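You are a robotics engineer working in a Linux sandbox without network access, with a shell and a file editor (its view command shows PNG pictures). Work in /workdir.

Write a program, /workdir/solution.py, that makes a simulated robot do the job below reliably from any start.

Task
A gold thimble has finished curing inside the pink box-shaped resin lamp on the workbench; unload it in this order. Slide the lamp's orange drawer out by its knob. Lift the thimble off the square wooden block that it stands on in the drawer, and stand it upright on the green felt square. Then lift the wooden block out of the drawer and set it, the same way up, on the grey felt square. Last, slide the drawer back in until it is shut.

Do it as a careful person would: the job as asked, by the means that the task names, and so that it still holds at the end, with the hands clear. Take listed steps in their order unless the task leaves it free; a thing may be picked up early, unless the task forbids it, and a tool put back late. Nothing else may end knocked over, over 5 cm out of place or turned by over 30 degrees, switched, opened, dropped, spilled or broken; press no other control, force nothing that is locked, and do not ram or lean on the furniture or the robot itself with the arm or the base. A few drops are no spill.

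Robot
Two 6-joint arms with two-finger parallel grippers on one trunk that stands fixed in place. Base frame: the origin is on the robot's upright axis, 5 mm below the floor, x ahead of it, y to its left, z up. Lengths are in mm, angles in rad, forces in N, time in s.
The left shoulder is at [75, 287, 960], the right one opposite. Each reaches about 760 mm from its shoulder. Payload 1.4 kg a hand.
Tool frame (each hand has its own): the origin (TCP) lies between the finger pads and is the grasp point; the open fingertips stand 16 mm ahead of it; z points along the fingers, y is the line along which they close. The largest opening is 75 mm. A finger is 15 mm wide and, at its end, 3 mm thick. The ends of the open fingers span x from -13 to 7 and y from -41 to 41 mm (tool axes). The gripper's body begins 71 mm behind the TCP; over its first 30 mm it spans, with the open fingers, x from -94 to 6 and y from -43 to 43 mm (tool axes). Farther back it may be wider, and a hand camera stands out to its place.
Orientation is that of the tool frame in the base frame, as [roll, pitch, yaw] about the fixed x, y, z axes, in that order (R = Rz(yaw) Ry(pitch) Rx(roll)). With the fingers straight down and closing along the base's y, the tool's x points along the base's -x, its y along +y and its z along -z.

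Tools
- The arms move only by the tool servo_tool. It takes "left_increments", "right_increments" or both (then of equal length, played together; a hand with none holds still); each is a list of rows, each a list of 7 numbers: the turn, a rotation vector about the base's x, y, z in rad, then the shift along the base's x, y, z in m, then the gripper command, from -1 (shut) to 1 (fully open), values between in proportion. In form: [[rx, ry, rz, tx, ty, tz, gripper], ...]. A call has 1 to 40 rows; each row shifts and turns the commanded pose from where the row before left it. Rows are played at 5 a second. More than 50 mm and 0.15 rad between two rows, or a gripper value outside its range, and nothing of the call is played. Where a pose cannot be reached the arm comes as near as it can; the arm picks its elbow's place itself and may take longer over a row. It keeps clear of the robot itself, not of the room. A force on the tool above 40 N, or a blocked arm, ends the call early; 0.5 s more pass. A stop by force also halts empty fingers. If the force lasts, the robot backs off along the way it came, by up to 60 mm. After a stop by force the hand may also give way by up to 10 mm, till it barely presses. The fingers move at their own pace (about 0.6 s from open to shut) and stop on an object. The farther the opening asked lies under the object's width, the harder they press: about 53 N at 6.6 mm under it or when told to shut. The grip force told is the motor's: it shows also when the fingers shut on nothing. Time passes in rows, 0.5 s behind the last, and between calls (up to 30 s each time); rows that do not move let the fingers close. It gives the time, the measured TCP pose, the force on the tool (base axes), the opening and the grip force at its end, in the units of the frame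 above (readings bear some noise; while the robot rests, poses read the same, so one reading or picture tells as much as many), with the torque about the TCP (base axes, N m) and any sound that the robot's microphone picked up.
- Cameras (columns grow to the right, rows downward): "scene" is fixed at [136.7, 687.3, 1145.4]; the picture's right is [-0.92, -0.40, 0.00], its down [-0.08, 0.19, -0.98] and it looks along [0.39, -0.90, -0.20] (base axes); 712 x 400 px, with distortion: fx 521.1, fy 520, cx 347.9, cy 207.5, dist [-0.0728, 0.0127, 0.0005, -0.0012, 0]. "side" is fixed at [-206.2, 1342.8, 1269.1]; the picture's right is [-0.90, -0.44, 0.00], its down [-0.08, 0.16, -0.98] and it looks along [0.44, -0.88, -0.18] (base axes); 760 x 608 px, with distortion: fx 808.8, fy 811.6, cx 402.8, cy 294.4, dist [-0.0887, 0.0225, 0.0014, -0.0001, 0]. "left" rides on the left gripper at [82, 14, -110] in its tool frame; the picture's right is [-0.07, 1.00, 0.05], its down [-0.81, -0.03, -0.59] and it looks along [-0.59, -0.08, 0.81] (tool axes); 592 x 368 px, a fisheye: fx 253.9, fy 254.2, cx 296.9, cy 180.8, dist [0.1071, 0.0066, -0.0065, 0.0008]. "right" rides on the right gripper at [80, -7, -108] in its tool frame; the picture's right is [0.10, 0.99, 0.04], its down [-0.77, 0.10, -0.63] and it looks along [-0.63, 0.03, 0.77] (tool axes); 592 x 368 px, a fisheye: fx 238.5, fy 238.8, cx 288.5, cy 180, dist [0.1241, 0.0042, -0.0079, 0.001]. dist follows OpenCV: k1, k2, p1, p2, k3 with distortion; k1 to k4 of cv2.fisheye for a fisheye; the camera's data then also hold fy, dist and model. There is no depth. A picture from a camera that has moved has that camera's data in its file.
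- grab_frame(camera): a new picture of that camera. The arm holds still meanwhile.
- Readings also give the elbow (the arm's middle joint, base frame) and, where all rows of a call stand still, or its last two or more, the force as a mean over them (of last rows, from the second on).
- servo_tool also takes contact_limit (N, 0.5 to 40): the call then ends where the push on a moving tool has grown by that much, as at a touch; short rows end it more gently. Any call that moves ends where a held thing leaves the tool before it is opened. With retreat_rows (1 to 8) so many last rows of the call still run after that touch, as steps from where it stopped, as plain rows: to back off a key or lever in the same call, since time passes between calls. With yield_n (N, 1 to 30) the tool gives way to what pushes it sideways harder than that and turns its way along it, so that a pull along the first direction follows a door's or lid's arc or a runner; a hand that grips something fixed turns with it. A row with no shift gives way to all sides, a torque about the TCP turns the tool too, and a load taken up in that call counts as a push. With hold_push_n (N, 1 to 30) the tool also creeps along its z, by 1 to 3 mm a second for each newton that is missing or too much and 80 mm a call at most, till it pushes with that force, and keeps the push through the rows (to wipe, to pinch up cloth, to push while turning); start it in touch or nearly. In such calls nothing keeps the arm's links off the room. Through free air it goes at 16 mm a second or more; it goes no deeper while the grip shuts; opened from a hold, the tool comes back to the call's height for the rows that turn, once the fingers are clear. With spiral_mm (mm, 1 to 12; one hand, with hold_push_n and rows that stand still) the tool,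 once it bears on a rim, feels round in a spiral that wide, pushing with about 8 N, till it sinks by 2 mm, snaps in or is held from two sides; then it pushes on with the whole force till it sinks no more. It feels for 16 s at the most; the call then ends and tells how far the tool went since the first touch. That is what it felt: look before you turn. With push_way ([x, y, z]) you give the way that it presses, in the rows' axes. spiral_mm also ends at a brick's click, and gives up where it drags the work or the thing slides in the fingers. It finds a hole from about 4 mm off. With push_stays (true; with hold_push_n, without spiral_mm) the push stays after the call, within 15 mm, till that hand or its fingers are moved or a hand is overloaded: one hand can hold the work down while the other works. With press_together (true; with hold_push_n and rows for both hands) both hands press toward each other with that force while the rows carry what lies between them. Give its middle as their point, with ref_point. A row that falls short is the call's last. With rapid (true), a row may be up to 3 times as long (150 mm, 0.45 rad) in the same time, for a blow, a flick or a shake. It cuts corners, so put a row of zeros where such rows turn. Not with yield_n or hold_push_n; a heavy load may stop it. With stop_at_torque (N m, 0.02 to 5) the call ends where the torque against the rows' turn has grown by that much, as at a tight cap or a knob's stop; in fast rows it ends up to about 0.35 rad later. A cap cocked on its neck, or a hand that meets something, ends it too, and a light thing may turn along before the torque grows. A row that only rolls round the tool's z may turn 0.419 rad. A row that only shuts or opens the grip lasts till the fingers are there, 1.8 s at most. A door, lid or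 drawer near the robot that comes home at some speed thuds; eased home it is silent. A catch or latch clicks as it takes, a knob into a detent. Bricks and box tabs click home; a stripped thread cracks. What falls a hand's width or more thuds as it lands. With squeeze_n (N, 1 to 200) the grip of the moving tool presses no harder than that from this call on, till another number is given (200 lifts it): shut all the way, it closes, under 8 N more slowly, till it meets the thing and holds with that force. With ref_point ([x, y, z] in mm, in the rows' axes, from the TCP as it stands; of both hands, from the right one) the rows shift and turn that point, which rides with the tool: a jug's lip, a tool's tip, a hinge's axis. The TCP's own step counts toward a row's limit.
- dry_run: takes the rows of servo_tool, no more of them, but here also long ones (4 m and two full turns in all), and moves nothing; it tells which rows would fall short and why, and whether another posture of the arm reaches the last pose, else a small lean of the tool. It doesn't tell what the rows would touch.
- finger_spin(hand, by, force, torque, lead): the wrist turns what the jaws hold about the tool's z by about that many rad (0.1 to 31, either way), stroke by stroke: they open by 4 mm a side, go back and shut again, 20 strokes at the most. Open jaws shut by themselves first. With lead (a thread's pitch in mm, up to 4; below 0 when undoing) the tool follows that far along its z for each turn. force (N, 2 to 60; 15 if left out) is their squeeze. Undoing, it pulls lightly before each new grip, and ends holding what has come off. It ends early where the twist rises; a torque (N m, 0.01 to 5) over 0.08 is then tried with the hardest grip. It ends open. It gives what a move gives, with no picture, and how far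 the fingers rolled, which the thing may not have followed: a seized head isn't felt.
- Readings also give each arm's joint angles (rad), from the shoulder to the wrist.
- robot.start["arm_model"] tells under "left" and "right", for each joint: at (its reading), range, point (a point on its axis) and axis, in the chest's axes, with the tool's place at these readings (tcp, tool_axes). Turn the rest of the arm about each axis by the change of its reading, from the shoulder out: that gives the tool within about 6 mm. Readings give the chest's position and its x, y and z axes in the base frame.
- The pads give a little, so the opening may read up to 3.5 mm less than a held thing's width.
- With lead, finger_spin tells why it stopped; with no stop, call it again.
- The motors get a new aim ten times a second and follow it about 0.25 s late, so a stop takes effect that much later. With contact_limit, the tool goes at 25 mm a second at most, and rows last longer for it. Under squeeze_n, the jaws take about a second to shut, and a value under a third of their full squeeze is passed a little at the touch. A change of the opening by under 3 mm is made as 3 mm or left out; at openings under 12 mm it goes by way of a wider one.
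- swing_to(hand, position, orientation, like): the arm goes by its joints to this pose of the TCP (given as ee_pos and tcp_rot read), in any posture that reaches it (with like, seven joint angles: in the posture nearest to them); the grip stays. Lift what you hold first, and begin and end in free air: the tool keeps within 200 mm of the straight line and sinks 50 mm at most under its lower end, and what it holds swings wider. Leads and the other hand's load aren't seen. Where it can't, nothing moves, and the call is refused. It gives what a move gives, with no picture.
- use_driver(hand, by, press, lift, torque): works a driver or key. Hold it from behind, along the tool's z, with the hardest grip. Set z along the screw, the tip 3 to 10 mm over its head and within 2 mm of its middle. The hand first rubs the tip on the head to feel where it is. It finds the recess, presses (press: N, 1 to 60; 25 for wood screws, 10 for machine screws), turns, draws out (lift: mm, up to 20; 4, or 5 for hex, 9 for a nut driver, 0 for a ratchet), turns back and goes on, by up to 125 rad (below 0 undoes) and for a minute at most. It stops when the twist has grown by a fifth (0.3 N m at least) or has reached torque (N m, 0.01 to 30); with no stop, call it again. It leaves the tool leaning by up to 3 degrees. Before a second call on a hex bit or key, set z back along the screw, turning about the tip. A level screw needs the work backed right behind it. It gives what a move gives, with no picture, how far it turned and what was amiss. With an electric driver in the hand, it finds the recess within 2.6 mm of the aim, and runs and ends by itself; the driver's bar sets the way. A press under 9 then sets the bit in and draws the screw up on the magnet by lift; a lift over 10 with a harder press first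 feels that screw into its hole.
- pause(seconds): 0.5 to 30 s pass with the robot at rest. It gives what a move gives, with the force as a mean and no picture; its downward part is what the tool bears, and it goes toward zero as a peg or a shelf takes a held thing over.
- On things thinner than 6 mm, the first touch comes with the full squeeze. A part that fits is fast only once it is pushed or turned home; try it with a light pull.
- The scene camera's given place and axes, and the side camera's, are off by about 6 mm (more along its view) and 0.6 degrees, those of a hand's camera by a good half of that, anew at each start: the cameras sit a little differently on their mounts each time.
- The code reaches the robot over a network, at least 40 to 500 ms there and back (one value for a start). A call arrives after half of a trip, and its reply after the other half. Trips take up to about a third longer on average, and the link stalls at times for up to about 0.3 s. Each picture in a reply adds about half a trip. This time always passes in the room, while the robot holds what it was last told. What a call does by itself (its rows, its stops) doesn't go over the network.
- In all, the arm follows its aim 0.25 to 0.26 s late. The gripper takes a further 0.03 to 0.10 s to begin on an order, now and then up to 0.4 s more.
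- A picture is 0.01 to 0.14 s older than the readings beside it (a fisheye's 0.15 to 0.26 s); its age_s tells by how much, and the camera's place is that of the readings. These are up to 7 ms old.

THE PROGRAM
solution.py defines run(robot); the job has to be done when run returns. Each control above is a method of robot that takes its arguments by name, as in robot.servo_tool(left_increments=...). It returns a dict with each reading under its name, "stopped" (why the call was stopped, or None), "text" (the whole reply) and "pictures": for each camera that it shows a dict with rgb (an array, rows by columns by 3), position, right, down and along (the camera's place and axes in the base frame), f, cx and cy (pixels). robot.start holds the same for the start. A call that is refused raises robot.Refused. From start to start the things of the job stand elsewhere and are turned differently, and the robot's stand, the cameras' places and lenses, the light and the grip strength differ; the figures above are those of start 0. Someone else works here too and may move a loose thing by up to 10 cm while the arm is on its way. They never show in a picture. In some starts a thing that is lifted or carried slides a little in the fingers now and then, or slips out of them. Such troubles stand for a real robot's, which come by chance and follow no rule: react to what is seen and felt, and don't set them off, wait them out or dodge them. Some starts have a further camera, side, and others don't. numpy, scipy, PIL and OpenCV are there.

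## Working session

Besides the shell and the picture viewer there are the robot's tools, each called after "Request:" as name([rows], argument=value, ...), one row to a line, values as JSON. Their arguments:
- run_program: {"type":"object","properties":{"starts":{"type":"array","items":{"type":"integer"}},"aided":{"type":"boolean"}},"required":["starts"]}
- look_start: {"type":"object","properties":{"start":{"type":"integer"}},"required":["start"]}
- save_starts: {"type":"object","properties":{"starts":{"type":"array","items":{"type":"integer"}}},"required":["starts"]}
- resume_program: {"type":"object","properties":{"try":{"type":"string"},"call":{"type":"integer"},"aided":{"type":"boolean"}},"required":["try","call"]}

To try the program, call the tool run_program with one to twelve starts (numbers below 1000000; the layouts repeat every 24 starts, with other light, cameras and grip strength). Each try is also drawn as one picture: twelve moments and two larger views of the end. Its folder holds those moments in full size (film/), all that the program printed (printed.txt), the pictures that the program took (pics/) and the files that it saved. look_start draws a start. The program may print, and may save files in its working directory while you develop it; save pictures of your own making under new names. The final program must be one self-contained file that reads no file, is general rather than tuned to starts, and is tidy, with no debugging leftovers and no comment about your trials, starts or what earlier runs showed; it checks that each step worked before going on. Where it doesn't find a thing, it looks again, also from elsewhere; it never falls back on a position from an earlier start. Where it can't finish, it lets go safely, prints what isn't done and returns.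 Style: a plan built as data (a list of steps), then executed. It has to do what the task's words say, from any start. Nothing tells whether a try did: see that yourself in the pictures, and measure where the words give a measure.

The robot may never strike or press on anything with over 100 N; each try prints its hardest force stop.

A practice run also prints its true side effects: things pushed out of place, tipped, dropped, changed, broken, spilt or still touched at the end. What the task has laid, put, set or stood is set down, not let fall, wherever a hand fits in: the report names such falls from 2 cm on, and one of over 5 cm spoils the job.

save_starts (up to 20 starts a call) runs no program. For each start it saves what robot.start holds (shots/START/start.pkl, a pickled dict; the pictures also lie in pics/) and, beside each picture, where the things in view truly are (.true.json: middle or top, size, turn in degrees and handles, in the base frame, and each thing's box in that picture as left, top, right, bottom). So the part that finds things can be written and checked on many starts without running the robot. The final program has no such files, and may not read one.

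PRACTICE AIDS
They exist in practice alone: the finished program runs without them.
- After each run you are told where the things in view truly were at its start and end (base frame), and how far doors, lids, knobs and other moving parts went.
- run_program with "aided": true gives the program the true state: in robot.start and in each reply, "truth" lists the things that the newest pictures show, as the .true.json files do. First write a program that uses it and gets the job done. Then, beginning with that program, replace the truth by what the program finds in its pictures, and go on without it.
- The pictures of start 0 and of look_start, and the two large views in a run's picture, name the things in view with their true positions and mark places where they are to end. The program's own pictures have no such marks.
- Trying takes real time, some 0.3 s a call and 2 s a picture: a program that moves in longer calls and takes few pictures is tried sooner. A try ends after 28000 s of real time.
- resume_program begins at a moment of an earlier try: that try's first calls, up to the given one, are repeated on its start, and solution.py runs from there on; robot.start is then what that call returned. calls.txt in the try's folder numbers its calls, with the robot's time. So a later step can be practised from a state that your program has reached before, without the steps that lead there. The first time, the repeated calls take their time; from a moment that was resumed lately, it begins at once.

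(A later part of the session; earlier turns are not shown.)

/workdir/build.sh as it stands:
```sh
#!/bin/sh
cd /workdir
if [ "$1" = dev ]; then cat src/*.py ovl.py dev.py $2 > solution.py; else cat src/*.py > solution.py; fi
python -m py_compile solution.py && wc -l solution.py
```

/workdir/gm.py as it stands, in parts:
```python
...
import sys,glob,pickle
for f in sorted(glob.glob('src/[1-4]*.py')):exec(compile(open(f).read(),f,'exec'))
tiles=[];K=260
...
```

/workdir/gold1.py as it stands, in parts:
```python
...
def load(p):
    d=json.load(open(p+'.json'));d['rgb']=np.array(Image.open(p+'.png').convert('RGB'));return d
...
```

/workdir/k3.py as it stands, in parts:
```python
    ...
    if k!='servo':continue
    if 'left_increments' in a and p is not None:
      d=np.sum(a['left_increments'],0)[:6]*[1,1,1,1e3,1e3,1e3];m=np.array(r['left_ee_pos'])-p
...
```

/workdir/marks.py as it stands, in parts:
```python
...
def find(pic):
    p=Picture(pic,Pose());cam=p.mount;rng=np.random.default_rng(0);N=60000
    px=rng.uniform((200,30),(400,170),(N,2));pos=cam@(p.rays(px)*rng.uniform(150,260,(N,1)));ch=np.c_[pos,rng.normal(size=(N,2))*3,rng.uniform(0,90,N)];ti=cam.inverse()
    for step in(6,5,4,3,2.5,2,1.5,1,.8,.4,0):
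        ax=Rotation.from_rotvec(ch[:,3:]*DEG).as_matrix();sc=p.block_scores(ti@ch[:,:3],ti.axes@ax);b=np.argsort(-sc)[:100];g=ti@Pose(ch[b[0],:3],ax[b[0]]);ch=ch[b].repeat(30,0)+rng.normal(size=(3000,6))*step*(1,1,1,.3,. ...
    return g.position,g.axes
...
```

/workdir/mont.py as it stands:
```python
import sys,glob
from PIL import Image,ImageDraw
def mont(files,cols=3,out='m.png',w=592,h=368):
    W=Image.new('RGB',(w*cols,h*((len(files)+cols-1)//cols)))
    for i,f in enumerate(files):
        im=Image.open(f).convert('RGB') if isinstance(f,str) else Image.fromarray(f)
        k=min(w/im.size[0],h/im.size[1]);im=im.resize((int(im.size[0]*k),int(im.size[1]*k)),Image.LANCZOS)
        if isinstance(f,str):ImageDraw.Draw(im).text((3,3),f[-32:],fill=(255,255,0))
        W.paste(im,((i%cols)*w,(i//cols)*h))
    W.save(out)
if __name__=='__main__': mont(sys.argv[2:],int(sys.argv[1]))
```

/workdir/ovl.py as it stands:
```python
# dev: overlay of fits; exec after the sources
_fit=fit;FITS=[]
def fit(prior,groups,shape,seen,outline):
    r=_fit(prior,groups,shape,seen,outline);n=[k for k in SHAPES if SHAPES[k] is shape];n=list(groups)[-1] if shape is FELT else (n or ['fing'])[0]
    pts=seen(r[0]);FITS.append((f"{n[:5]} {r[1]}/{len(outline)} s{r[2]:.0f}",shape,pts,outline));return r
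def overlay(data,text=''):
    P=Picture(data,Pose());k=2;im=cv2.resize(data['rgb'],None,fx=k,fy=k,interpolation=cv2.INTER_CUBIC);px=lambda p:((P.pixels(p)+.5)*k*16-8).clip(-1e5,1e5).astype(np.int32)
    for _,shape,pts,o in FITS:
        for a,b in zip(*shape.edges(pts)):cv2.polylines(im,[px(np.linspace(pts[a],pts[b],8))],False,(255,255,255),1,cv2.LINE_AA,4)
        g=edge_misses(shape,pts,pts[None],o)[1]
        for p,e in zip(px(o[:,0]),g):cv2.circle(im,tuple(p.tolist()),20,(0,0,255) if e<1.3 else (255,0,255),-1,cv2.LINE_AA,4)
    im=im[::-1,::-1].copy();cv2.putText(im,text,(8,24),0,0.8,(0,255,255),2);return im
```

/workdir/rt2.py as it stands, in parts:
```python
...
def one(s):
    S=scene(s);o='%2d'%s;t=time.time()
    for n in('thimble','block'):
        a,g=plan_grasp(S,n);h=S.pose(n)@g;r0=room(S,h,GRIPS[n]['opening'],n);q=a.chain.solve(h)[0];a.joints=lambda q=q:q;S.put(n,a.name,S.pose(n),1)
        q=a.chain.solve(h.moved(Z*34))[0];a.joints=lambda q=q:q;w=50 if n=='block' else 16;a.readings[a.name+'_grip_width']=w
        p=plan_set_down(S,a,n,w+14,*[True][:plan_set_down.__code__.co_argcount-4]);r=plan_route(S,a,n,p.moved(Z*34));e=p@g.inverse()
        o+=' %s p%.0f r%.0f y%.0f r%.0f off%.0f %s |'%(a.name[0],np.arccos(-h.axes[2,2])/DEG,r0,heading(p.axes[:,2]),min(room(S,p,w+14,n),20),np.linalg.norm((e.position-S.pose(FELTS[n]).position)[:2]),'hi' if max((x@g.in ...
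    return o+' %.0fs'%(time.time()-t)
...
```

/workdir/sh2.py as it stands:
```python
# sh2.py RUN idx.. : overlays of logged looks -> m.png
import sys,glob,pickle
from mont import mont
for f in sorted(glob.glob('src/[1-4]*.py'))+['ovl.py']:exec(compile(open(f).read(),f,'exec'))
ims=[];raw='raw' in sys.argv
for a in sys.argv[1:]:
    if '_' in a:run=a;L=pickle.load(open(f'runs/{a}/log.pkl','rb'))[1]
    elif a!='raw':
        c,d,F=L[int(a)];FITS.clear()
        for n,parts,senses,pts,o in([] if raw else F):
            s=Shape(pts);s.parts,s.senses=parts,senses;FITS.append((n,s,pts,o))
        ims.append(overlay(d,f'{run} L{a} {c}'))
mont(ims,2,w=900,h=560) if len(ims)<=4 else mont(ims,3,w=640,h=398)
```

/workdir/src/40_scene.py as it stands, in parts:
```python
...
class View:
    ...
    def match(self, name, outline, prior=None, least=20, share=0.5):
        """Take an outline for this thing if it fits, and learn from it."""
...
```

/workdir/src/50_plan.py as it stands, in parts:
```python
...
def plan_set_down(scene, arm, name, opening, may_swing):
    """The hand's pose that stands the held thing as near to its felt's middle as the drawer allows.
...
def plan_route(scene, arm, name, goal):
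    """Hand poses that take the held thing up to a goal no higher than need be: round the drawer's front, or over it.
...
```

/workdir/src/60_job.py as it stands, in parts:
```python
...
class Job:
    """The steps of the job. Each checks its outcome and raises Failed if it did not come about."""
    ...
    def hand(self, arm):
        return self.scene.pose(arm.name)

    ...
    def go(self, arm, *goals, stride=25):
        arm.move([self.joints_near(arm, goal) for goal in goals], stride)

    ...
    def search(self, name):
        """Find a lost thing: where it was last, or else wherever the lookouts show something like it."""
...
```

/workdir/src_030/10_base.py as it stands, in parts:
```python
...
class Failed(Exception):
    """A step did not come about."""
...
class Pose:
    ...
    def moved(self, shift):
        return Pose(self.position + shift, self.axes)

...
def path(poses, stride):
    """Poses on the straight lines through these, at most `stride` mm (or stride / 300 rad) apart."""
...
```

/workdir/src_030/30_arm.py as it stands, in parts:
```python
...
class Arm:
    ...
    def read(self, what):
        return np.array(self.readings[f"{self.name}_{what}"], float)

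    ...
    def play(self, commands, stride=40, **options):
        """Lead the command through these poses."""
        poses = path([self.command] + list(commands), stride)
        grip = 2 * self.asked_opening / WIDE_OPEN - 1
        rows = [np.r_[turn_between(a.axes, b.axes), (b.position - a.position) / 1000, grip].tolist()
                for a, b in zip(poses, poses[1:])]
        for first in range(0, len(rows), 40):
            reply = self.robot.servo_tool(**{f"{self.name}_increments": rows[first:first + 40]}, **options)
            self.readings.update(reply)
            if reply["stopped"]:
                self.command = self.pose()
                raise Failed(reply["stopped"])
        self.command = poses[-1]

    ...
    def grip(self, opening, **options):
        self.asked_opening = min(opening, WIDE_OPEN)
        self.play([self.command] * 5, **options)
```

Request:
run_program(starts=[3000,3002,3003], aided=true)

```text
start 3000: the program ran to its end; ended at 311 s after 187 calls; force stops 0; side effects: thimble tipped; print block was dragged, not carried; picture: runs/033_start3000/film.png
truly, at the start (base frame, mm): resin lamp tray middle [729.0, 17.0, 884.0], slid to 0.0 (shut 0.0, open 105.0); felt patch middle [470.0, -148.0, 868.0], turned 136.0 degrees; printing block middle [735.0, 17.0, 890.0], turned -92.0 degrees; felt patch middle [552.0, 174.0, 868.0], turned -103.0 degrees; resin pendant middle [443.0, 44.0, 869.0], turned -127.0 degrees; resin pendant middle [445.0, -23.0, 869.0], turned -45.0 degrees; felt flower middle [465.0, 241.0, 868.0], turned -93.0 degrees; tape cassette middle [523.0, -343.0, 873.0], turned -36.0 degrees; chipboard tag middle [443.0, -412.0, 867.0], turned -92.0 degrees; wooden tag middle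 [472.0, 395.0, 868.0], turned -134.0 degrees
truly, at the end (base frame, mm): resin lamp tray middle [629.0, 20.0, 884.0], slid to 100.7 (shut 0.0, open 105.0); thimble middle [592.0, 47.0, 886.0], turned 161.0 degrees; felt patch middle [470.0, -148.0, 868.0], turned 136.0 degrees; printing block middle [634.0, 20.0, 890.0], turned -92.0 degrees; felt patch middle [552.0, 174.0, 868.0], turned -103.0 degrees; felt flower middle [465.0, 241.0, 868.0], turned -93.0 degrees; tape cassette middle [523.0, -343.0, 873.0], turned -36.0 degrees; wooden tag middle [472.0, 395.0, 868.0], turned -134.0 degrees; chipboard tag middle [443.0, -412.0, 867.0], turned -92.0 degrees; resin pendant middle [443.0, 44.0, 869.0], turned -127.0 degrees; resin pendant middle [445.0, -23.0, 869.0], turned -45.0 degrees; rubber stamp middle [591.0, -376.0, 900.0], turned -115.0 degrees; glue gun dock power switch middle [670.0, 209.0, 890.0], turned to -10.0 degrees (shut -10.0, open 10.0); label printer print key middle [687.0, -237.0, 917.0], slid to -0.0 (shut 0.0, open 3.0); label printer text key middle [689.0, -167.0, 917.0], slid to -0.0 (shut 0.0, open 3.0); glue gun trigger middle [722.0, 237.0, 965.0], slid to -0.0 (shut 0.0, open 9.0)
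truly, parts that move: resin lamp tray slides from 0 (shut) to 105 (open) mm: 0 at the start, 0 to 100.7 on the way, 100.7 at the end; glue gun dock power switch turns from -10 (shut) to 10 (open) degrees: -10 at the start, -10 to -10 on the way, -10 at the end; glue gun trigger slides from 0 (shut) to 9 (open) mm: -0 at the start, -0 to -0 on the way, -0 at the end; embosser crank turns from 0 (shut) to 1080 (open) degrees: 0 at the start, 0 to 0 on the way, 0 at the end; label printer print key slides from 0 (shut) to 3 (open) mm: -0 at the start, -0 to -0 on the way, -0 at the end; label printer text key slides from 0 (shut) to 3 (open) mm: -0 at the start, -0 to -0 on the way, -0 at the end; resin lamp start key slides from 0 (shut) to 3 (open) mm: -0 at the start, -0 to -0 on the way, -0 at the end; label printer lid turns from 0 (shut) to 100 (open) degrees: -0 at the start, -0 to -0 on the way, -0 at the end

start 3002: the program ran to its end; ended at 301 s after 178 calls; force stops 0; side effects: none; picture: runs/033_start3002/film.png
truly, at the start (base frame, mm): resin lamp tray middle [669.0, -110.0, 876.0], slid to 0.0 (shut 0.0, open 105.0); thimble middle [674.0, -111.0, 904.0], turned -95.0 degrees; felt patch middle [383.0, -257.0, 859.0], turned 39.0 degrees; printing block middle [674.0, -111.0, 882.0], turned -95.0 degrees; felt patch middle [520.0, 7.0, 859.0], turned 144.0 degrees; resin pendant middle [395.0, -140.0, 860.0], turned -41.0 degrees; resin pendant middle [392.0, -57.0, 860.0], turned -66.0 degrees; wooden tag middle [462.0, 216.0, 859.0], turned -62.0 degrees; felt flower middle [421.0, 135.0, 859.0], turned -96.0 degrees; leather patch middle [445.0, 491.0, 859.0], turned -95.0 degrees; tape cassette middle [460.0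, -375.0, 865.0], turned -143.0 degrees; embosser crank middle [580.0, 470.0, 915.0], turned to 0.0 degrees (shut 0.0, open 1080.0); chipboard tag middle [353.0, -472.0, 858.0], turned -93.0 degrees; leather patch middle [453.0, 581.0, 859.0], turned -95.0 degrees; label printer text key middle [619.0, -292.0, 908.0], slid to -0.0 (shut 0.0, open 3.0); resin lamp start key middle [660.0, -160.0, 948.0], slid to -0.0 (shut 0.0, open 3.0)
truly, at the end (base frame, mm): resin lamp tray middle [669.0, -110.0, 876.0], slid to 0.0 (shut 0.0, open 105.0); thimble middle [378.0, -258.0, 873.0], turned -99.0 degrees; felt patch middle [384.0, -257.0, 859.0], turned 39.0 degrees; printing block middle [514.0, 11.0, 874.0], turned -13.0 degrees; felt patch middle [520.0, 7.0, 859.0], turned 144.0 degrees; wooden tag middle [462.0, 216.0, 859.0], turned -62.0 degrees; felt flower middle [421.0, 135.0, 859.0], turned -96.0 degrees; resin pendant middle [395.0, -140.0, 860.0], turned -41.0 degrees; tape cassette middle [460.0, -375.0, 865.0], turned -143.0 degrees; resin pendant middle [392.0, -57.0, 860.0], turned -66.0 degrees; label printer text key middle [619.0, -292.0, 908.0], slid to -0.0 (shut 0.0, open 3.0); chipboard tag middle [353.0, -472.0, 858.0], turned -93.0 degrees; label printer print key middle [613.0, -361.0, 908.0], slid to -0.0 (shut 0.0, open 3.0); glue gun dock power switch middle [621.0, 85.0, 881.0], turned to -10.0 degrees (shut -10.0, open 10.0); glue gun trigger middle [673.0, 110.0, 956.0], slid to -0.0 (shut 0.0, open 9.0); leather patch middle [445.0, 491.0, 859.0], turned -95.0 degrees
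truly, parts that move: resin lamp tray slides from 0 (shut) to 105 (open) mm: 0 at the start, 0 to 103.8 on the way, 0 at the end; embosser crank turns from 0 (shut) to 1080 (open) degrees: 0 at the start, 0 to 0 on the way, 0 at the end; label printer text key slides from 0 (shut) to 3 (open) mm: -0 at the start, -0 to -0 on the way, -0 at the end; resin lamp start key slides from 0 (shut) to 3 (open) mm: -0 at the start, -0 to -0 on the way, -0 at the end; glue gun dock power switch turns from -10 (shut) to 10 (open) degrees: -10 at the start, -10 to -10 on the way, -10 at the end; glue gun trigger slides from 0 (shut) to 9 (open) mm: -0 at the start, -0 to -0 on the way, -0 at the end; label printer print key slides from 0 (shut) to 3 (open) mm: -0 at the start, -0 to -0 on the way, -0 at the end

start 3003: the program ran to its end; ended at 280 s after 179 calls; force stops 0; side effects: none; picture: runs/033_start3003/film.png
truly, at the start (base frame, mm): resin lamp tray middle [701.0, -37.0, 881.0], slid to 0.0 (shut 0.0, open 105.0); felt patch middle [412.0, -173.0, 865.0], turned 43.0 degrees; printing block middle [706.0, -37.0, 887.0], turned -89.0 degrees; felt patch middle [502.0, 70.0, 865.0], turned 30.0 degrees; resin pendant middle [416.0, -18.0, 866.0], turned -76.0 degrees; resin pendant middle [436.0, -85.0, 866.0], turned -89.0 degrees; felt flower middle [421.0, 168.0, 865.0], turned -90.0 degrees; wooden tag middle [438.0, 241.0, 865.0], turned -92.0 degrees; tape cassette middle [513.0, -321.0, 870.0], turned -72.0 degrees; glue gun dock power switch middle [632.0, 152.0, 887.0], turned to -10.0 degrees (shut -10.0, open 10.0); label printer text key middle [669.0, -223.0, 914.0], slid to -0.0 (shut 0.0, open 3.0); chipboard tag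 middle [489.0, -495.0, 864.0], turned -87.0 degrees; label printer print key middle [671.0, -293.0, 914.0], slid to -0.0 (shut 0.0, open 3.0); resin lamp start key middle [697.0, -87.0, 954.0], slid to -0.0 (shut 0.0, open 3.0); glue gun trigger middle [682.0, 183.0, 962.0], slid to -0.0 (shut 0.0, open 9.0)
truly, at the end (base frame, mm): resin lamp tray middle [702.0, -37.0, 881.0], slid to 0.0 (shut 0.0, open 105.0); thimble middle [415.0, -172.0, 878.0], turned -106.0 degrees; felt patch middle [415.0, -172.0, 865.0], turned 43.0 degrees; printing block middle [502.0, 69.0, 880.0], turned -52.0 degrees; felt patch middle [502.0, 70.0, 865.0], turned 30.0 degrees; wooden tag middle [438.0, 241.0, 865.0], turned -92.0 degrees; felt flower middle [421.0, 168.0, 865.0], turned -90.0 degrees; tape cassette middle [513.0, -321.0, 870.0], turned -72.0 degrees; resin pendant middle [436.0, -85.0, 866.0], turned -89.0 degrees; resin pendant middle [416.0, -18.0, 866.0], turned -76.0 degrees; glue gun dock power switch middle [632.0, 152.0, 887.0], turned to -10.0 degrees (shut -10.0, open 10.0); glue gun trigger middle [682.0, 183.0, 962.0], slid to -0.0 (shut 0.0, open 9.0); label printer text key middle [669.0, -223.0, 914.0], slid to -0.0 (shut 0.0, open 3.0); chipboard tag middle [489.0, -495.0, 864.0], turned -87.0 degrees; label printer print key middle [671.0, -293.0, 914.0], slid to -0.0 (shut 0.0, open 3.0); glue gun middle [707.0, 183.0, 951.0], turned -89.0 degrees
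truly, parts that move: resin lamp tray slides from 0 (shut) to 105 (open) mm: 0 at the start, 0 to 103.8 on the way, 0 at the end; glue gun dock power switch turns from -10 (shut) to 10 (open) degrees: -10 at the start, -10 to -10 on the way, -10 at the end; label printer text key slides from 0 (shut) to 3 (open) mm: -0 at the start, -0 to -0 on the way, -0 at the end; label printer print key slides from 0 (shut) to 3 (open) mm: -0 at the start, -0 to -0 on the way, -0 at the end; resin lamp start key slides from 0 (shut) to 3 (open) mm: -0 at the start, -0 to -0 on the way, -0 at the end; glue gun trigger slides from 0 (shut) to 9 (open) mm: -0 at the start, -0 to -0 on the way, -0 at the end; embosser crank turns from 0 (shut) to 1080 (open) degrees: 0 at the start, 0 to 0 on the way, 0 at the end; embosser roller turns from 0 (shut) to 360 (open) degrees: 0 at the start, 0 to 0 on the way, 0 at the end
```

```bash
cd /workdir && cat > i.sh <<'E'
#!/bin/sh
sed -n "/$2/,\$p" runs/$1/dev.txt | grep -E "^  go|grip|Trouble|guess|est thimble|!!|Done" | awk '/^  go/{g=$0} /est th/{e=$0} /grip|!!/{if(g)print g;if(e)print e;g="";e="";print} /Trouble|guess|Done/{print}' | sed 's/np.float64//; s/Trouble with .*felt.: /T: /; s/\(err \[[^]]*\]\) \[[^]]*\]/\1/; s/  */ /g' | cut -c1-110
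E
chmod +x i.sh; ./i.sh 033_start3000 "Done: slide the drawer out" | head -60; echo; ./i.sh 033_start3002 DROPPED | head -14;  ./i.sh 033_start3003 DROPPED | head -14
```

```text
Done: slide the drawer out
 go r t86 [635. 15. 919.] pitch 53 yaw 31 err [1.7 1.3 1.5] F [0.9 2. 1.2] w 40.5
 grip r (0,) None 15.9 moved [ 1.4 -0.6 -0.9]
 go r t91 [638. 15. 954.] pitch 54 yaw 31 err [-1.7 -0.1 -9.5] F [9.7 4.9 0.4] w 15.3
 est thimble right [642.4 15.5 60.6] tilt 1 true ([632.0, 19.0], 61.0, 1)
 !! stopped in row 6 (right hand): the held thing left the tool; the commanded pose is now the measured one {}
T: stopped in row 6 (right hand): the held thing left the tool; the commanded pose is now the measured one
 grip r (0,) None 41.0 moved [0. 0. 0.]
 grip r ((19.0),) None 0.1 moved [-0.2 0.4 0. ]
 guess thimble 0 0.00 up 0.00 None
 guess thimble 0 0.00 up 0.00 None
 guess thimble 0 0.00 up 0.00 None
 guess thimble 0 0.00 up 0.00 None
 guess thimble 0 0.00 up 0.00 None
 guess thimble 0 0.00 up 0.00 None
 guess thimble 0 0.00 up 0.00 None
T: the thimble is not to be found
 guess thimble 0 0.00 up 0.00 None
 guess thimble 0 0.00 up 0.00 None
 guess thimble 0 0.00 up 0.00 None
 guess thimble 0 0.00 up 0.00 None
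 guess thimble 0 0.00 up 0.00 None
 guess thimble 0 0.00 up 0.00 None
 guess thimble 0 0.00 up 0.00 None
T: the thimble is not to be found
 guess thimble 0 0.00 up 0.00 None
 guess thimble 0 0.00 up 0.00 None
 guess thimble 0 0.00 up 0.00 None
 guess thimble 0 0.00 up 0.00 None
 guess thimble 0 0.00 up 0.00 None
 guess thimble 0 0.00 up 0.00 None
 guess thimble 0 0.00 up 0.00 None
T: the thimble is not to be found
 guess thimble 0 0.00 up 0.00 None
 guess thimble 0 0.00 up 0.00 None
 guess thimble 0 0.00 up 0.00 None
 guess thimble 0 0.00 up 0.00 None
 guess thimble 0 0.00 up 0.00 None
 guess thimble 0 0.00 up 0.00 None
 guess thimble 0 0.00 up 0.00 None
T: the thimble is not to be found
 guess thimble 0 0.00 up 0.00 None
 guess thimble 0 0.00 up 0.00 None
 guess thimble 0 0.00 up 0.00 None
 guess thimble 0 0.00 up 0.00 None
 guess thimble 0 0.00 up 0.00 None
 guess thimble 0 0.00 up 0.00 None
 guess thimble 0 0.00 up 0.00 None
T: the thimble is not to be found

T: DROPPED ON PURPOSE yaw 116
 grip r (0,) None 2.2 moved [0.8 0.3 2.3]
 grip r ((19.0),) None 0.0 moved [0.1 0.1 0.4]
 guess thimble 7 0.71 up 0.54 [ 398.3 -252.4 17. ]
 guess thimble 7 0.73 up 0.63 [ 398.2 -253.3 17. ]
 guess thimble 7 0.76 up 0.54 [ 399. -254.6 17. ]
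 go r t142 [ 378. -248. 875.] pitch 35 yaw -71 err [1.6 0.6 2.4] F [1.3 0.6 2.9] w 38.8
 est thimble bench [ 398.8 -249. 16.9] tilt 98 true ([378.0, -253.0], -2.0, 100)
 grip r (0,) None 16.4 moved [-0.1 -1.2 -0.1]
 go r t167 [ 378. -260. 876.] pitch 44 yaw 10 err [-0.9 0.5 2.2] F [-0.5 1.3 2.2] w 16.1
 est thimble right [ 394.4 -247.5 7.1] tilt 14 true ([381.0, -257.0], 5.0, 15)
 grip r ((30.2),) None 0.0 moved [-1. -0.4 -1.1]
 guess thimble 0 0.78 up 0.78 [ 389.6 -248.6 6. ]
Done: stand the thimble on the green felt
T: DROPPED ON PURPOSE yaw 138
 grip r (0,) None 9.8 moved [0. 0.1 0.7]
 grip r ((19.0),) None 0.0 moved [-0.1 0.2 0. ]
 guess thimble 18 0.62 up 0.50 [ 413.4 -168.6 17. ]
 guess thimble 8 0.70 up 0.57 [ 427.4 -175.2 17. ]
 guess thimble 8 0.64 up 0.51 [ 429.5 -178.1 17. ]
 go r t136 [ 407. -175. 880.] pitch 35 yaw -44 err [-1.1 -0.4 2.3] F [0.1 0.3 1.4] w 40.4
 grip r (0,) None 16.7 moved [ 0.8 -1.5 -0.2]
 go r t161 [ 411. -175. 876.] pitch 45 yaw 15 err [1.1 0. 3.1] F [1.2 1.1 3.8] w 17.6
 est thimble right [ 424. -166.6 8.9] tilt 14 true ([418.0, -172.0], 5.0, 16)
 grip r ((31.6),) None 0.0 moved [ 0.2 0.2 -0.1]
 guess thimble 0 0.63 up 0.63 [ 423.3 -166.2 6. ]
Done: stand the thimble on the green felt
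 go r t181 [607. -42. 897.] pitch 40 yaw 1 err [-1. -1. 0.2] F [-6.6 -3.6 -1. ] w 74.6
```

```bash
cd /workdir && python3 - <<'E'
import glob,re
for p in sorted(glob.glob('runs/0[123]*/dev.txt')):
    if p<'runs/016':continue
    t=open(p).read();i=t.find('Done: slide the drawer out')
    if i<0:continue
    L=t[i:].split('\n');k=next((n for n,l in enumerate(L) if re.match(r'  grip . \(0,\)',l)),None)
    if k is None:continue
    o=[L[k].split()[4]];pit=[l for l in L[:k] if l.startswith('  go')][-1];pit=re.search(r'pitch (\d+)',pit)[1];z=None
    for l in L[k+1:]:
        if l.startswith('  go'):o.append(l.split()[-1])
        if z is None and 'true slide' in l:z=re.search(r'imble \[.*?\] z(\S+)',l);z=z and z[1]
        if '!!' in l:o.append(l[15:22]+('LEFT' if 'left the tool' in l else ''));break
        if l.startswith('  grip') or 'Trouble' in l:break
    print(p[5:-8].replace('start',''),'p'+pit,'z',z,*o,end=' | ')
E
```

```text
016_132 p50 z None 16.7 17.7 17.7 17.7 17.7 | 016_17 p36 z None 17.9 17.0 17.0 17.0 17.0 | 016_26 p33 z None 16.4 n row 6LEFT | 016_34 p43 z None 16.5 16.7 16.7 16.7 16.7 | 017_1 p39 z 87 16.2 17.4 17.4 ard': ' | 017_17 p36 z 78 19.5 18.2 18.2 26.2 | 017_6 p45 z 78 16.6 18.1 18.1 26.1 | 018_1 p39 z 87 16.4 17.2 17.2 25.2 | 018_17 p36 z 76 18.7 17.6 17.6 25.6 | 018_6 p45 z 83 16.0 15.9 15.9 23.8 | 019_200 p51 z None 19.7 15.1 15.1 15.1 15.1 | 019_201 p43 z None 15.9 16.2 16.2 16.2 16.2 | 019_202 p43 z None 16.3 16.6 16.6 16.6 16.6 | 019_203 p60 z None 20.5 12.9 12.9 12.9 12.9 | 019_204 p50 z None 16.5 16.6 16.6 16.6 16.6 | 019_205 p42 z None 16.3 17.9 17.9 17.9 17.9 | 019_206 p51 z None 15.6 15.8 15.8 15.8 15.8 | 019_207 p42 z None 16.4 17.9 17.9 17.9 17.9 | 019_208 p43 z None 16.7 17.3 17.3 17.3 17.3 | 019_209 p36 z None 19.0 18.2 18.2 18.2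 18.2 | 019_210 p44 z None 16.6 17.2 17.0 17.0 16.8 | 019_211 p50 z None 16.5 16.2 16.2 16.2 16.2 | 020_13 p42 z None 17.0 18.8 | 020_20 p38 z None 16.5 17.0 | 020_209 p36 z None 17.3 17.3 | 020_7 p55 z None 16.3 16.2 | 021_13 p42 z None 16.3 19.1 | 021_20 p38 z None 16.3 16.3 | 021_209 p36 z None 17.9 18.2 | 021_7 p54 z None 16.3 14.8 | 022_20 p38 z 73 16.6 17.8 17.8 17.8 17.8 | 022_209 p36 z 85 19.2 17.0 16.2 16.2 16.2 | 022_5 p41 z 79 17.1 17.6 17.6 17.6 17.3 | 022_7 p55 z 76 16.6 16.0 16.0 16.0 15.5 | 023_240 p50 z None 15.6 17.1 17.1 17.1 17.1 | 023_241 p38 z None 16.6 17.3 17.3 17.3 17.3 | 023_242 p32 z None 16.6 18.5 18.5 18.5 18.5 | 023_243 p40 z None 16.2 16.5 16.5 16.5 16.5 | 023_244 p38 z None 15.9 16.6 16.6 16.6 16.6 | 023_246 p48 z None 16.8 17.9 16.7 16.7 16.7 | 023_261 p46 z None 16.7 17.4 17.4 17.4 17.4 | 023_262 p44 z None 17.3 17.4 17.4 17.4 17.4 | 023_263 p47 z None 19.3 16.2 16.2 16.2 15.8 | 024_1 p38 z None 16.5 17.2 | 024_18 p44 z None 16.3 17.7 | 024_261 p43 z None 16.3 17.1 | 024_3 p40 z None 16.4 15.7 | 027_1022 p51 z 81 16.2 15.2 14.5 14.5 14.5 | 027_1034 p33 z 80 15.9 17.6 17.6 17.6 17.6 | 028_2402 p32 z 66 17.2 17.4 17.4 17.4 17.4 | 028_2404 p38 z 66 16.3 15.8 15.8 15.8 15.8 | 028_2412 p50 z 71 16.4 16.6 16.6 16.6 16.6 | 028_2413 p42 z 70 17.3 18.4 18.4 18.4 18.4 | 028_2419 p50 z 70 15.6 16.0 16.0 16.0 16.0 | 028_2420 p38 z 69 16.3 18.5 18.2 18.2 18.2 | 029_2412 p50 z 71 16.0 17.8 17.8 17.8 17.8 | 029_2414 p51 z 67 15.9 16.0 16.0 16.0 15.8 | 029_2416 p46 z 70 17.4 15.7 15.7 15.7 15.7 | 029_2421 p43 z 73 16.3 16.9 16.9 16.9 16.9 | 031_3000 p53 z 74 16.0 15.9 14.7 14.7 14.7 | 032_3000 p53 z 58 16.0 16.5 16.5 16.5 16.5 | 032_3002 p33 z 65 17.1 17.5 17.5 17.5 17.5 | 032_3003 p40 z 68 15.9 15.2 15.2 15.2 15.2 | 032_3004 p39 z 65 15.9 15.4 15.4 15.4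 15.4 | 033_3000 p53 z 61 15.9 15.3 n row 6LEFT | 033_3002 p33 z 63 17.5 17.1 17.1 17.1 17.1 | 033_3003 p40 z 68 16.8 17.2 17.2 17.2 17.2 | 
```

```bash
cd /workdir && grep -nE "^  L(2[0-9]|3[0-3]) " runs/033_start3000/dev.txt | cut -c1-60 | head -14; python3 sh2.py 033_start3000 raw 21 22 23 25 26 27
```

```text
66:  L20 r | fing 132/188 s1, drawe 241/268 s3, grey  75/75 
69:  L21 r | fing 106/161 s0, drawe 257/323 s1, grey  69/69 
74:  L22 r | drawe 226/288 s1, grey  73/73 s0 B0.26 | jump d
83:  L23 r | fing 137/233 s0, drawe 56/65 s1, green 95/95 s1
86:  L24 l | fing 150/219 s1, drawe 82/93 s0, green 38/44 s0
89:  L25 r | fing 100/189 s0, drawe 160/168 s1, grey  87/87 
94:  L26 l | fing 153/221 s0, drawe 82/91 s1, green 39/45 s0
99:  L27 r | fing 139/225 s0, drawe 58/63 s0, green 94/94 s0
104:  L28 l | fing 142/190 s2, drawe 93/112 s1, green 49/56 
109:  L29 r | fing 143/229 s0, drawe 93/95 s0, green 60/60 s
114:  L30 l | fing 143/217 s0, drawe 0/36 s0, drawe 69/74 s3
119:  L31 r | fing 147/192 s0, drawe 31/33 s1, green 77/77 s
125:  L32 r | fing 138/218 s0, drawe 59/68 s0, green 95/95 s
128:  L33 l | fing 154/219 s0, drawe 81/92 s1, green 39/45 s
```

View /workdir/m.png

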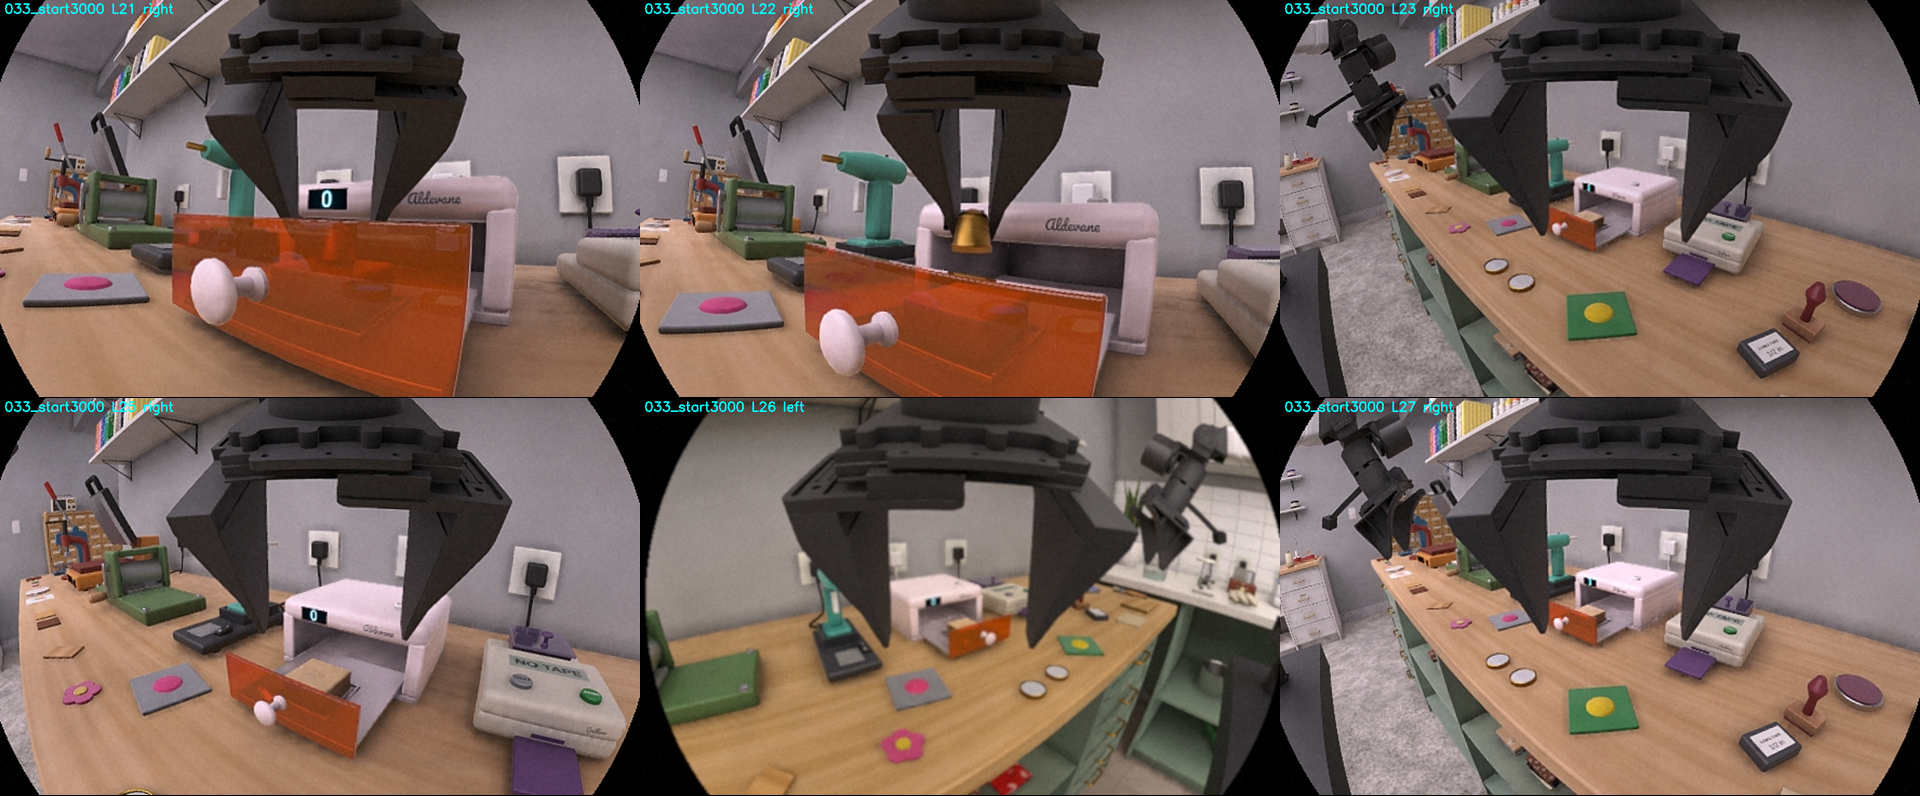

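```bash
cd /workdir && cat > /tmp/q.py <<'E'
import sys,glob,pickle
for f in sorted(glob.glob('src/[1-4]*.py')):exec(compile(open(f).read(),f,'exec'))
np.set_printoptions(linewidth=200,suppress=True,precision=1)
for p in sorted(glob.glob('runs/*/dev.txt')):
    if 'left the tool' not in open(p).read() or '032' in p:continue
    C,L,S=pickle.load(open(p.replace('dev.txt','log.pkl'),'rb'));last=None
    for k,c in enumerate(C):
        if c[0]!='servo':continue
        if c[2]['stopped'] and 'left the tool' in c[2]['stopped']:
            a='left' if 'left_increments' in c[1] else 'right';rows=np.array(c[1][a+'_increments'])[:,3:6]*1000
            if abs(rows).sum()>1:
                print(p[5:-8],c[2]['stopped'][8:18],'w',last[a+'_grip_width'],'t',last['time'],c[2]['time'],'moved',np.array(c[2][a+'_ee_pos'])-last[a+'_ee_pos'],'of',len(rows),'rows',{k:v for k,v in c[2].items() if 'sound' in k or 'heard' in k})
                if last[a+'_grip_width']<25:print(rows.cumsum(0)[:8].round().tolist())
        last=c[2]
E
python3 /tmp/q.py
```

```text
015_start132 in row 9 ( w 49.4 t 124.1 127.6 moved [-7.8 -0.7 70.8] of 9 rows {}
016_start26 in row 6 ( w 17.6 t 79.9 82.5 moved [-5.4 -2.1 43.8] of 6 rows {}
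[[0.0, 0.0, 12.0], [0.0, 0.0, 21.0], [0.0, 0.0, 29.0], [-3.0, 2.0, 42.0], [-5.0, 1.0, 51.0], [-8.0, 1.0, 59.0]]
018_start1 in row 2 ( w 10.9 t 239.8 240.8 moved [-0.6  1.1  9. ] of 9 rows {}
[[6.0, 1.0, 21.0], [6.0, 1.0, 28.0], [6.0, 1.0, 35.0], [4.0, 1.0, 44.0], [3.0, 1.0, 53.0], [1.0, 1.0, 62.0], [-0.0, 1.0, 71.0], [-2.0, 1.0, 81.0]]
018_start1 in row 4 ( w 16.7 t 281.0 282.9 moved [-1.5  0.1 24.6] of 9 rows {}
[[3.0, 0.0, 16.0], [3.0, 0.0, 23.0], [3.0, 0.0, 30.0], [2.0, 0.0, 39.0], [0.0, 0.0, 48.0], [-1.0, 0.0, 57.0], [-3.0, 0.0, 67.0], [-4.0, 0.0, 76.0]]
019_start210 in row 7 ( w 49.1 t 109.6 112.9 moved [-8.1  1.8 69.2] of 7 rows {}
021_start20 in row 7 ( w 49.4 t 280.9 284.1 moved [-0.9  2.2 54. ] of 9 rows {}
021_start209 in row 1 ( w 17.9 t 161.0 163.9 moved [-0.4  0.4  4.1] of 18 rows {}
[[-2.0, -0.0, -16.0], [-2.0, 1.0, -15.0], [-2.0, 2.0, -15.0], [-2.0, 3.0, -14.0], [-2.0, 4.0, -13.0], [-2.0, 5.0, -13.0], [-2.0, 6.0, -12.0], [-2.0, 7.0, -12.0]]
021_start209 in row 6 ( w 18.6 t 226.2 228.5 moved [-6.1 -1.3 45.5] of 8 rows {}
[[-0.0, -0.0, 19.0], [-0.0, -0.0, 29.0], [-3.0, 1.0, 39.0], [-5.0, 2.0, 48.0], [-7.0, 2.0, 57.0], [-8.0, 2.0, 67.0], [-9.0, 1.0, 76.0], [-11.0, 1.0, 85.0]]
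023_start243 in row 11  w 49.6 t 106.3 110.2 moved [-88.6 106.2   1. ] of 11 rows {}
028_start2412 in row 4 ( w 49.4 t 221.2 223.1 moved [ 4.   0.4 37.2] of 4 rows {}
028_start2412 in row 4 ( w 49.4 t 262.2 265.1 moved [ 0.9  0.4 31.8] of 4 rows {}
028_start2419 in row 7 ( w 49.3 t 119.2 122.8 moved [-14.   82.3  -2.5] of 22 rows {}
033_start3000 in row 6 ( w 15.3 t 91.2 95.8 moved [-31.  -34.5  19.6] of 20 rows {}
[[-2.0, -1.0, -1.0], [-2.0, -1.0, 10.0], [-11.0, -12.0, 22.0], [-21.0, -22.0, 22.0], [-31.0, -32.0, 22.0], [-40.0, -42.0, 22.0], [-50.0, -52.0, 22.0], [-59.0, -62.0, 21.0]]
```

```bash
cd /workdir && cat > drop5.py <<'E'
# let the thimble go somewhere on its real route (dev only)
DROPS={'thimble':[1]}
_place=Job.place
def place(J,name):
    if DROPS.get(name):
        DROPS[name].pop();S=J.scene;arm=S.arms[S.carrier[name]];rg=np.random.default_rng(int(arm.readings['time']*10))
        P=path([J.hand(arm),*plan_route(S,arm,name,plan_set_down(S,arm,name,30,True).moved(Z*38))],13);k=int(rg.uniform(0.15,1)*len(P))+1
        J.go(arm,*P[1:k+1],stride=14);arm.grip(arm.read('grip_width')+6)
        raise Failed('DROPPED ON PURPOSE %d/%d'%(k,len(P)))
    _place(J,name)
Job.place=place
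E
./build.sh dev drop5.py; cp -r src src_033
```

```text
1506 solution.py
```

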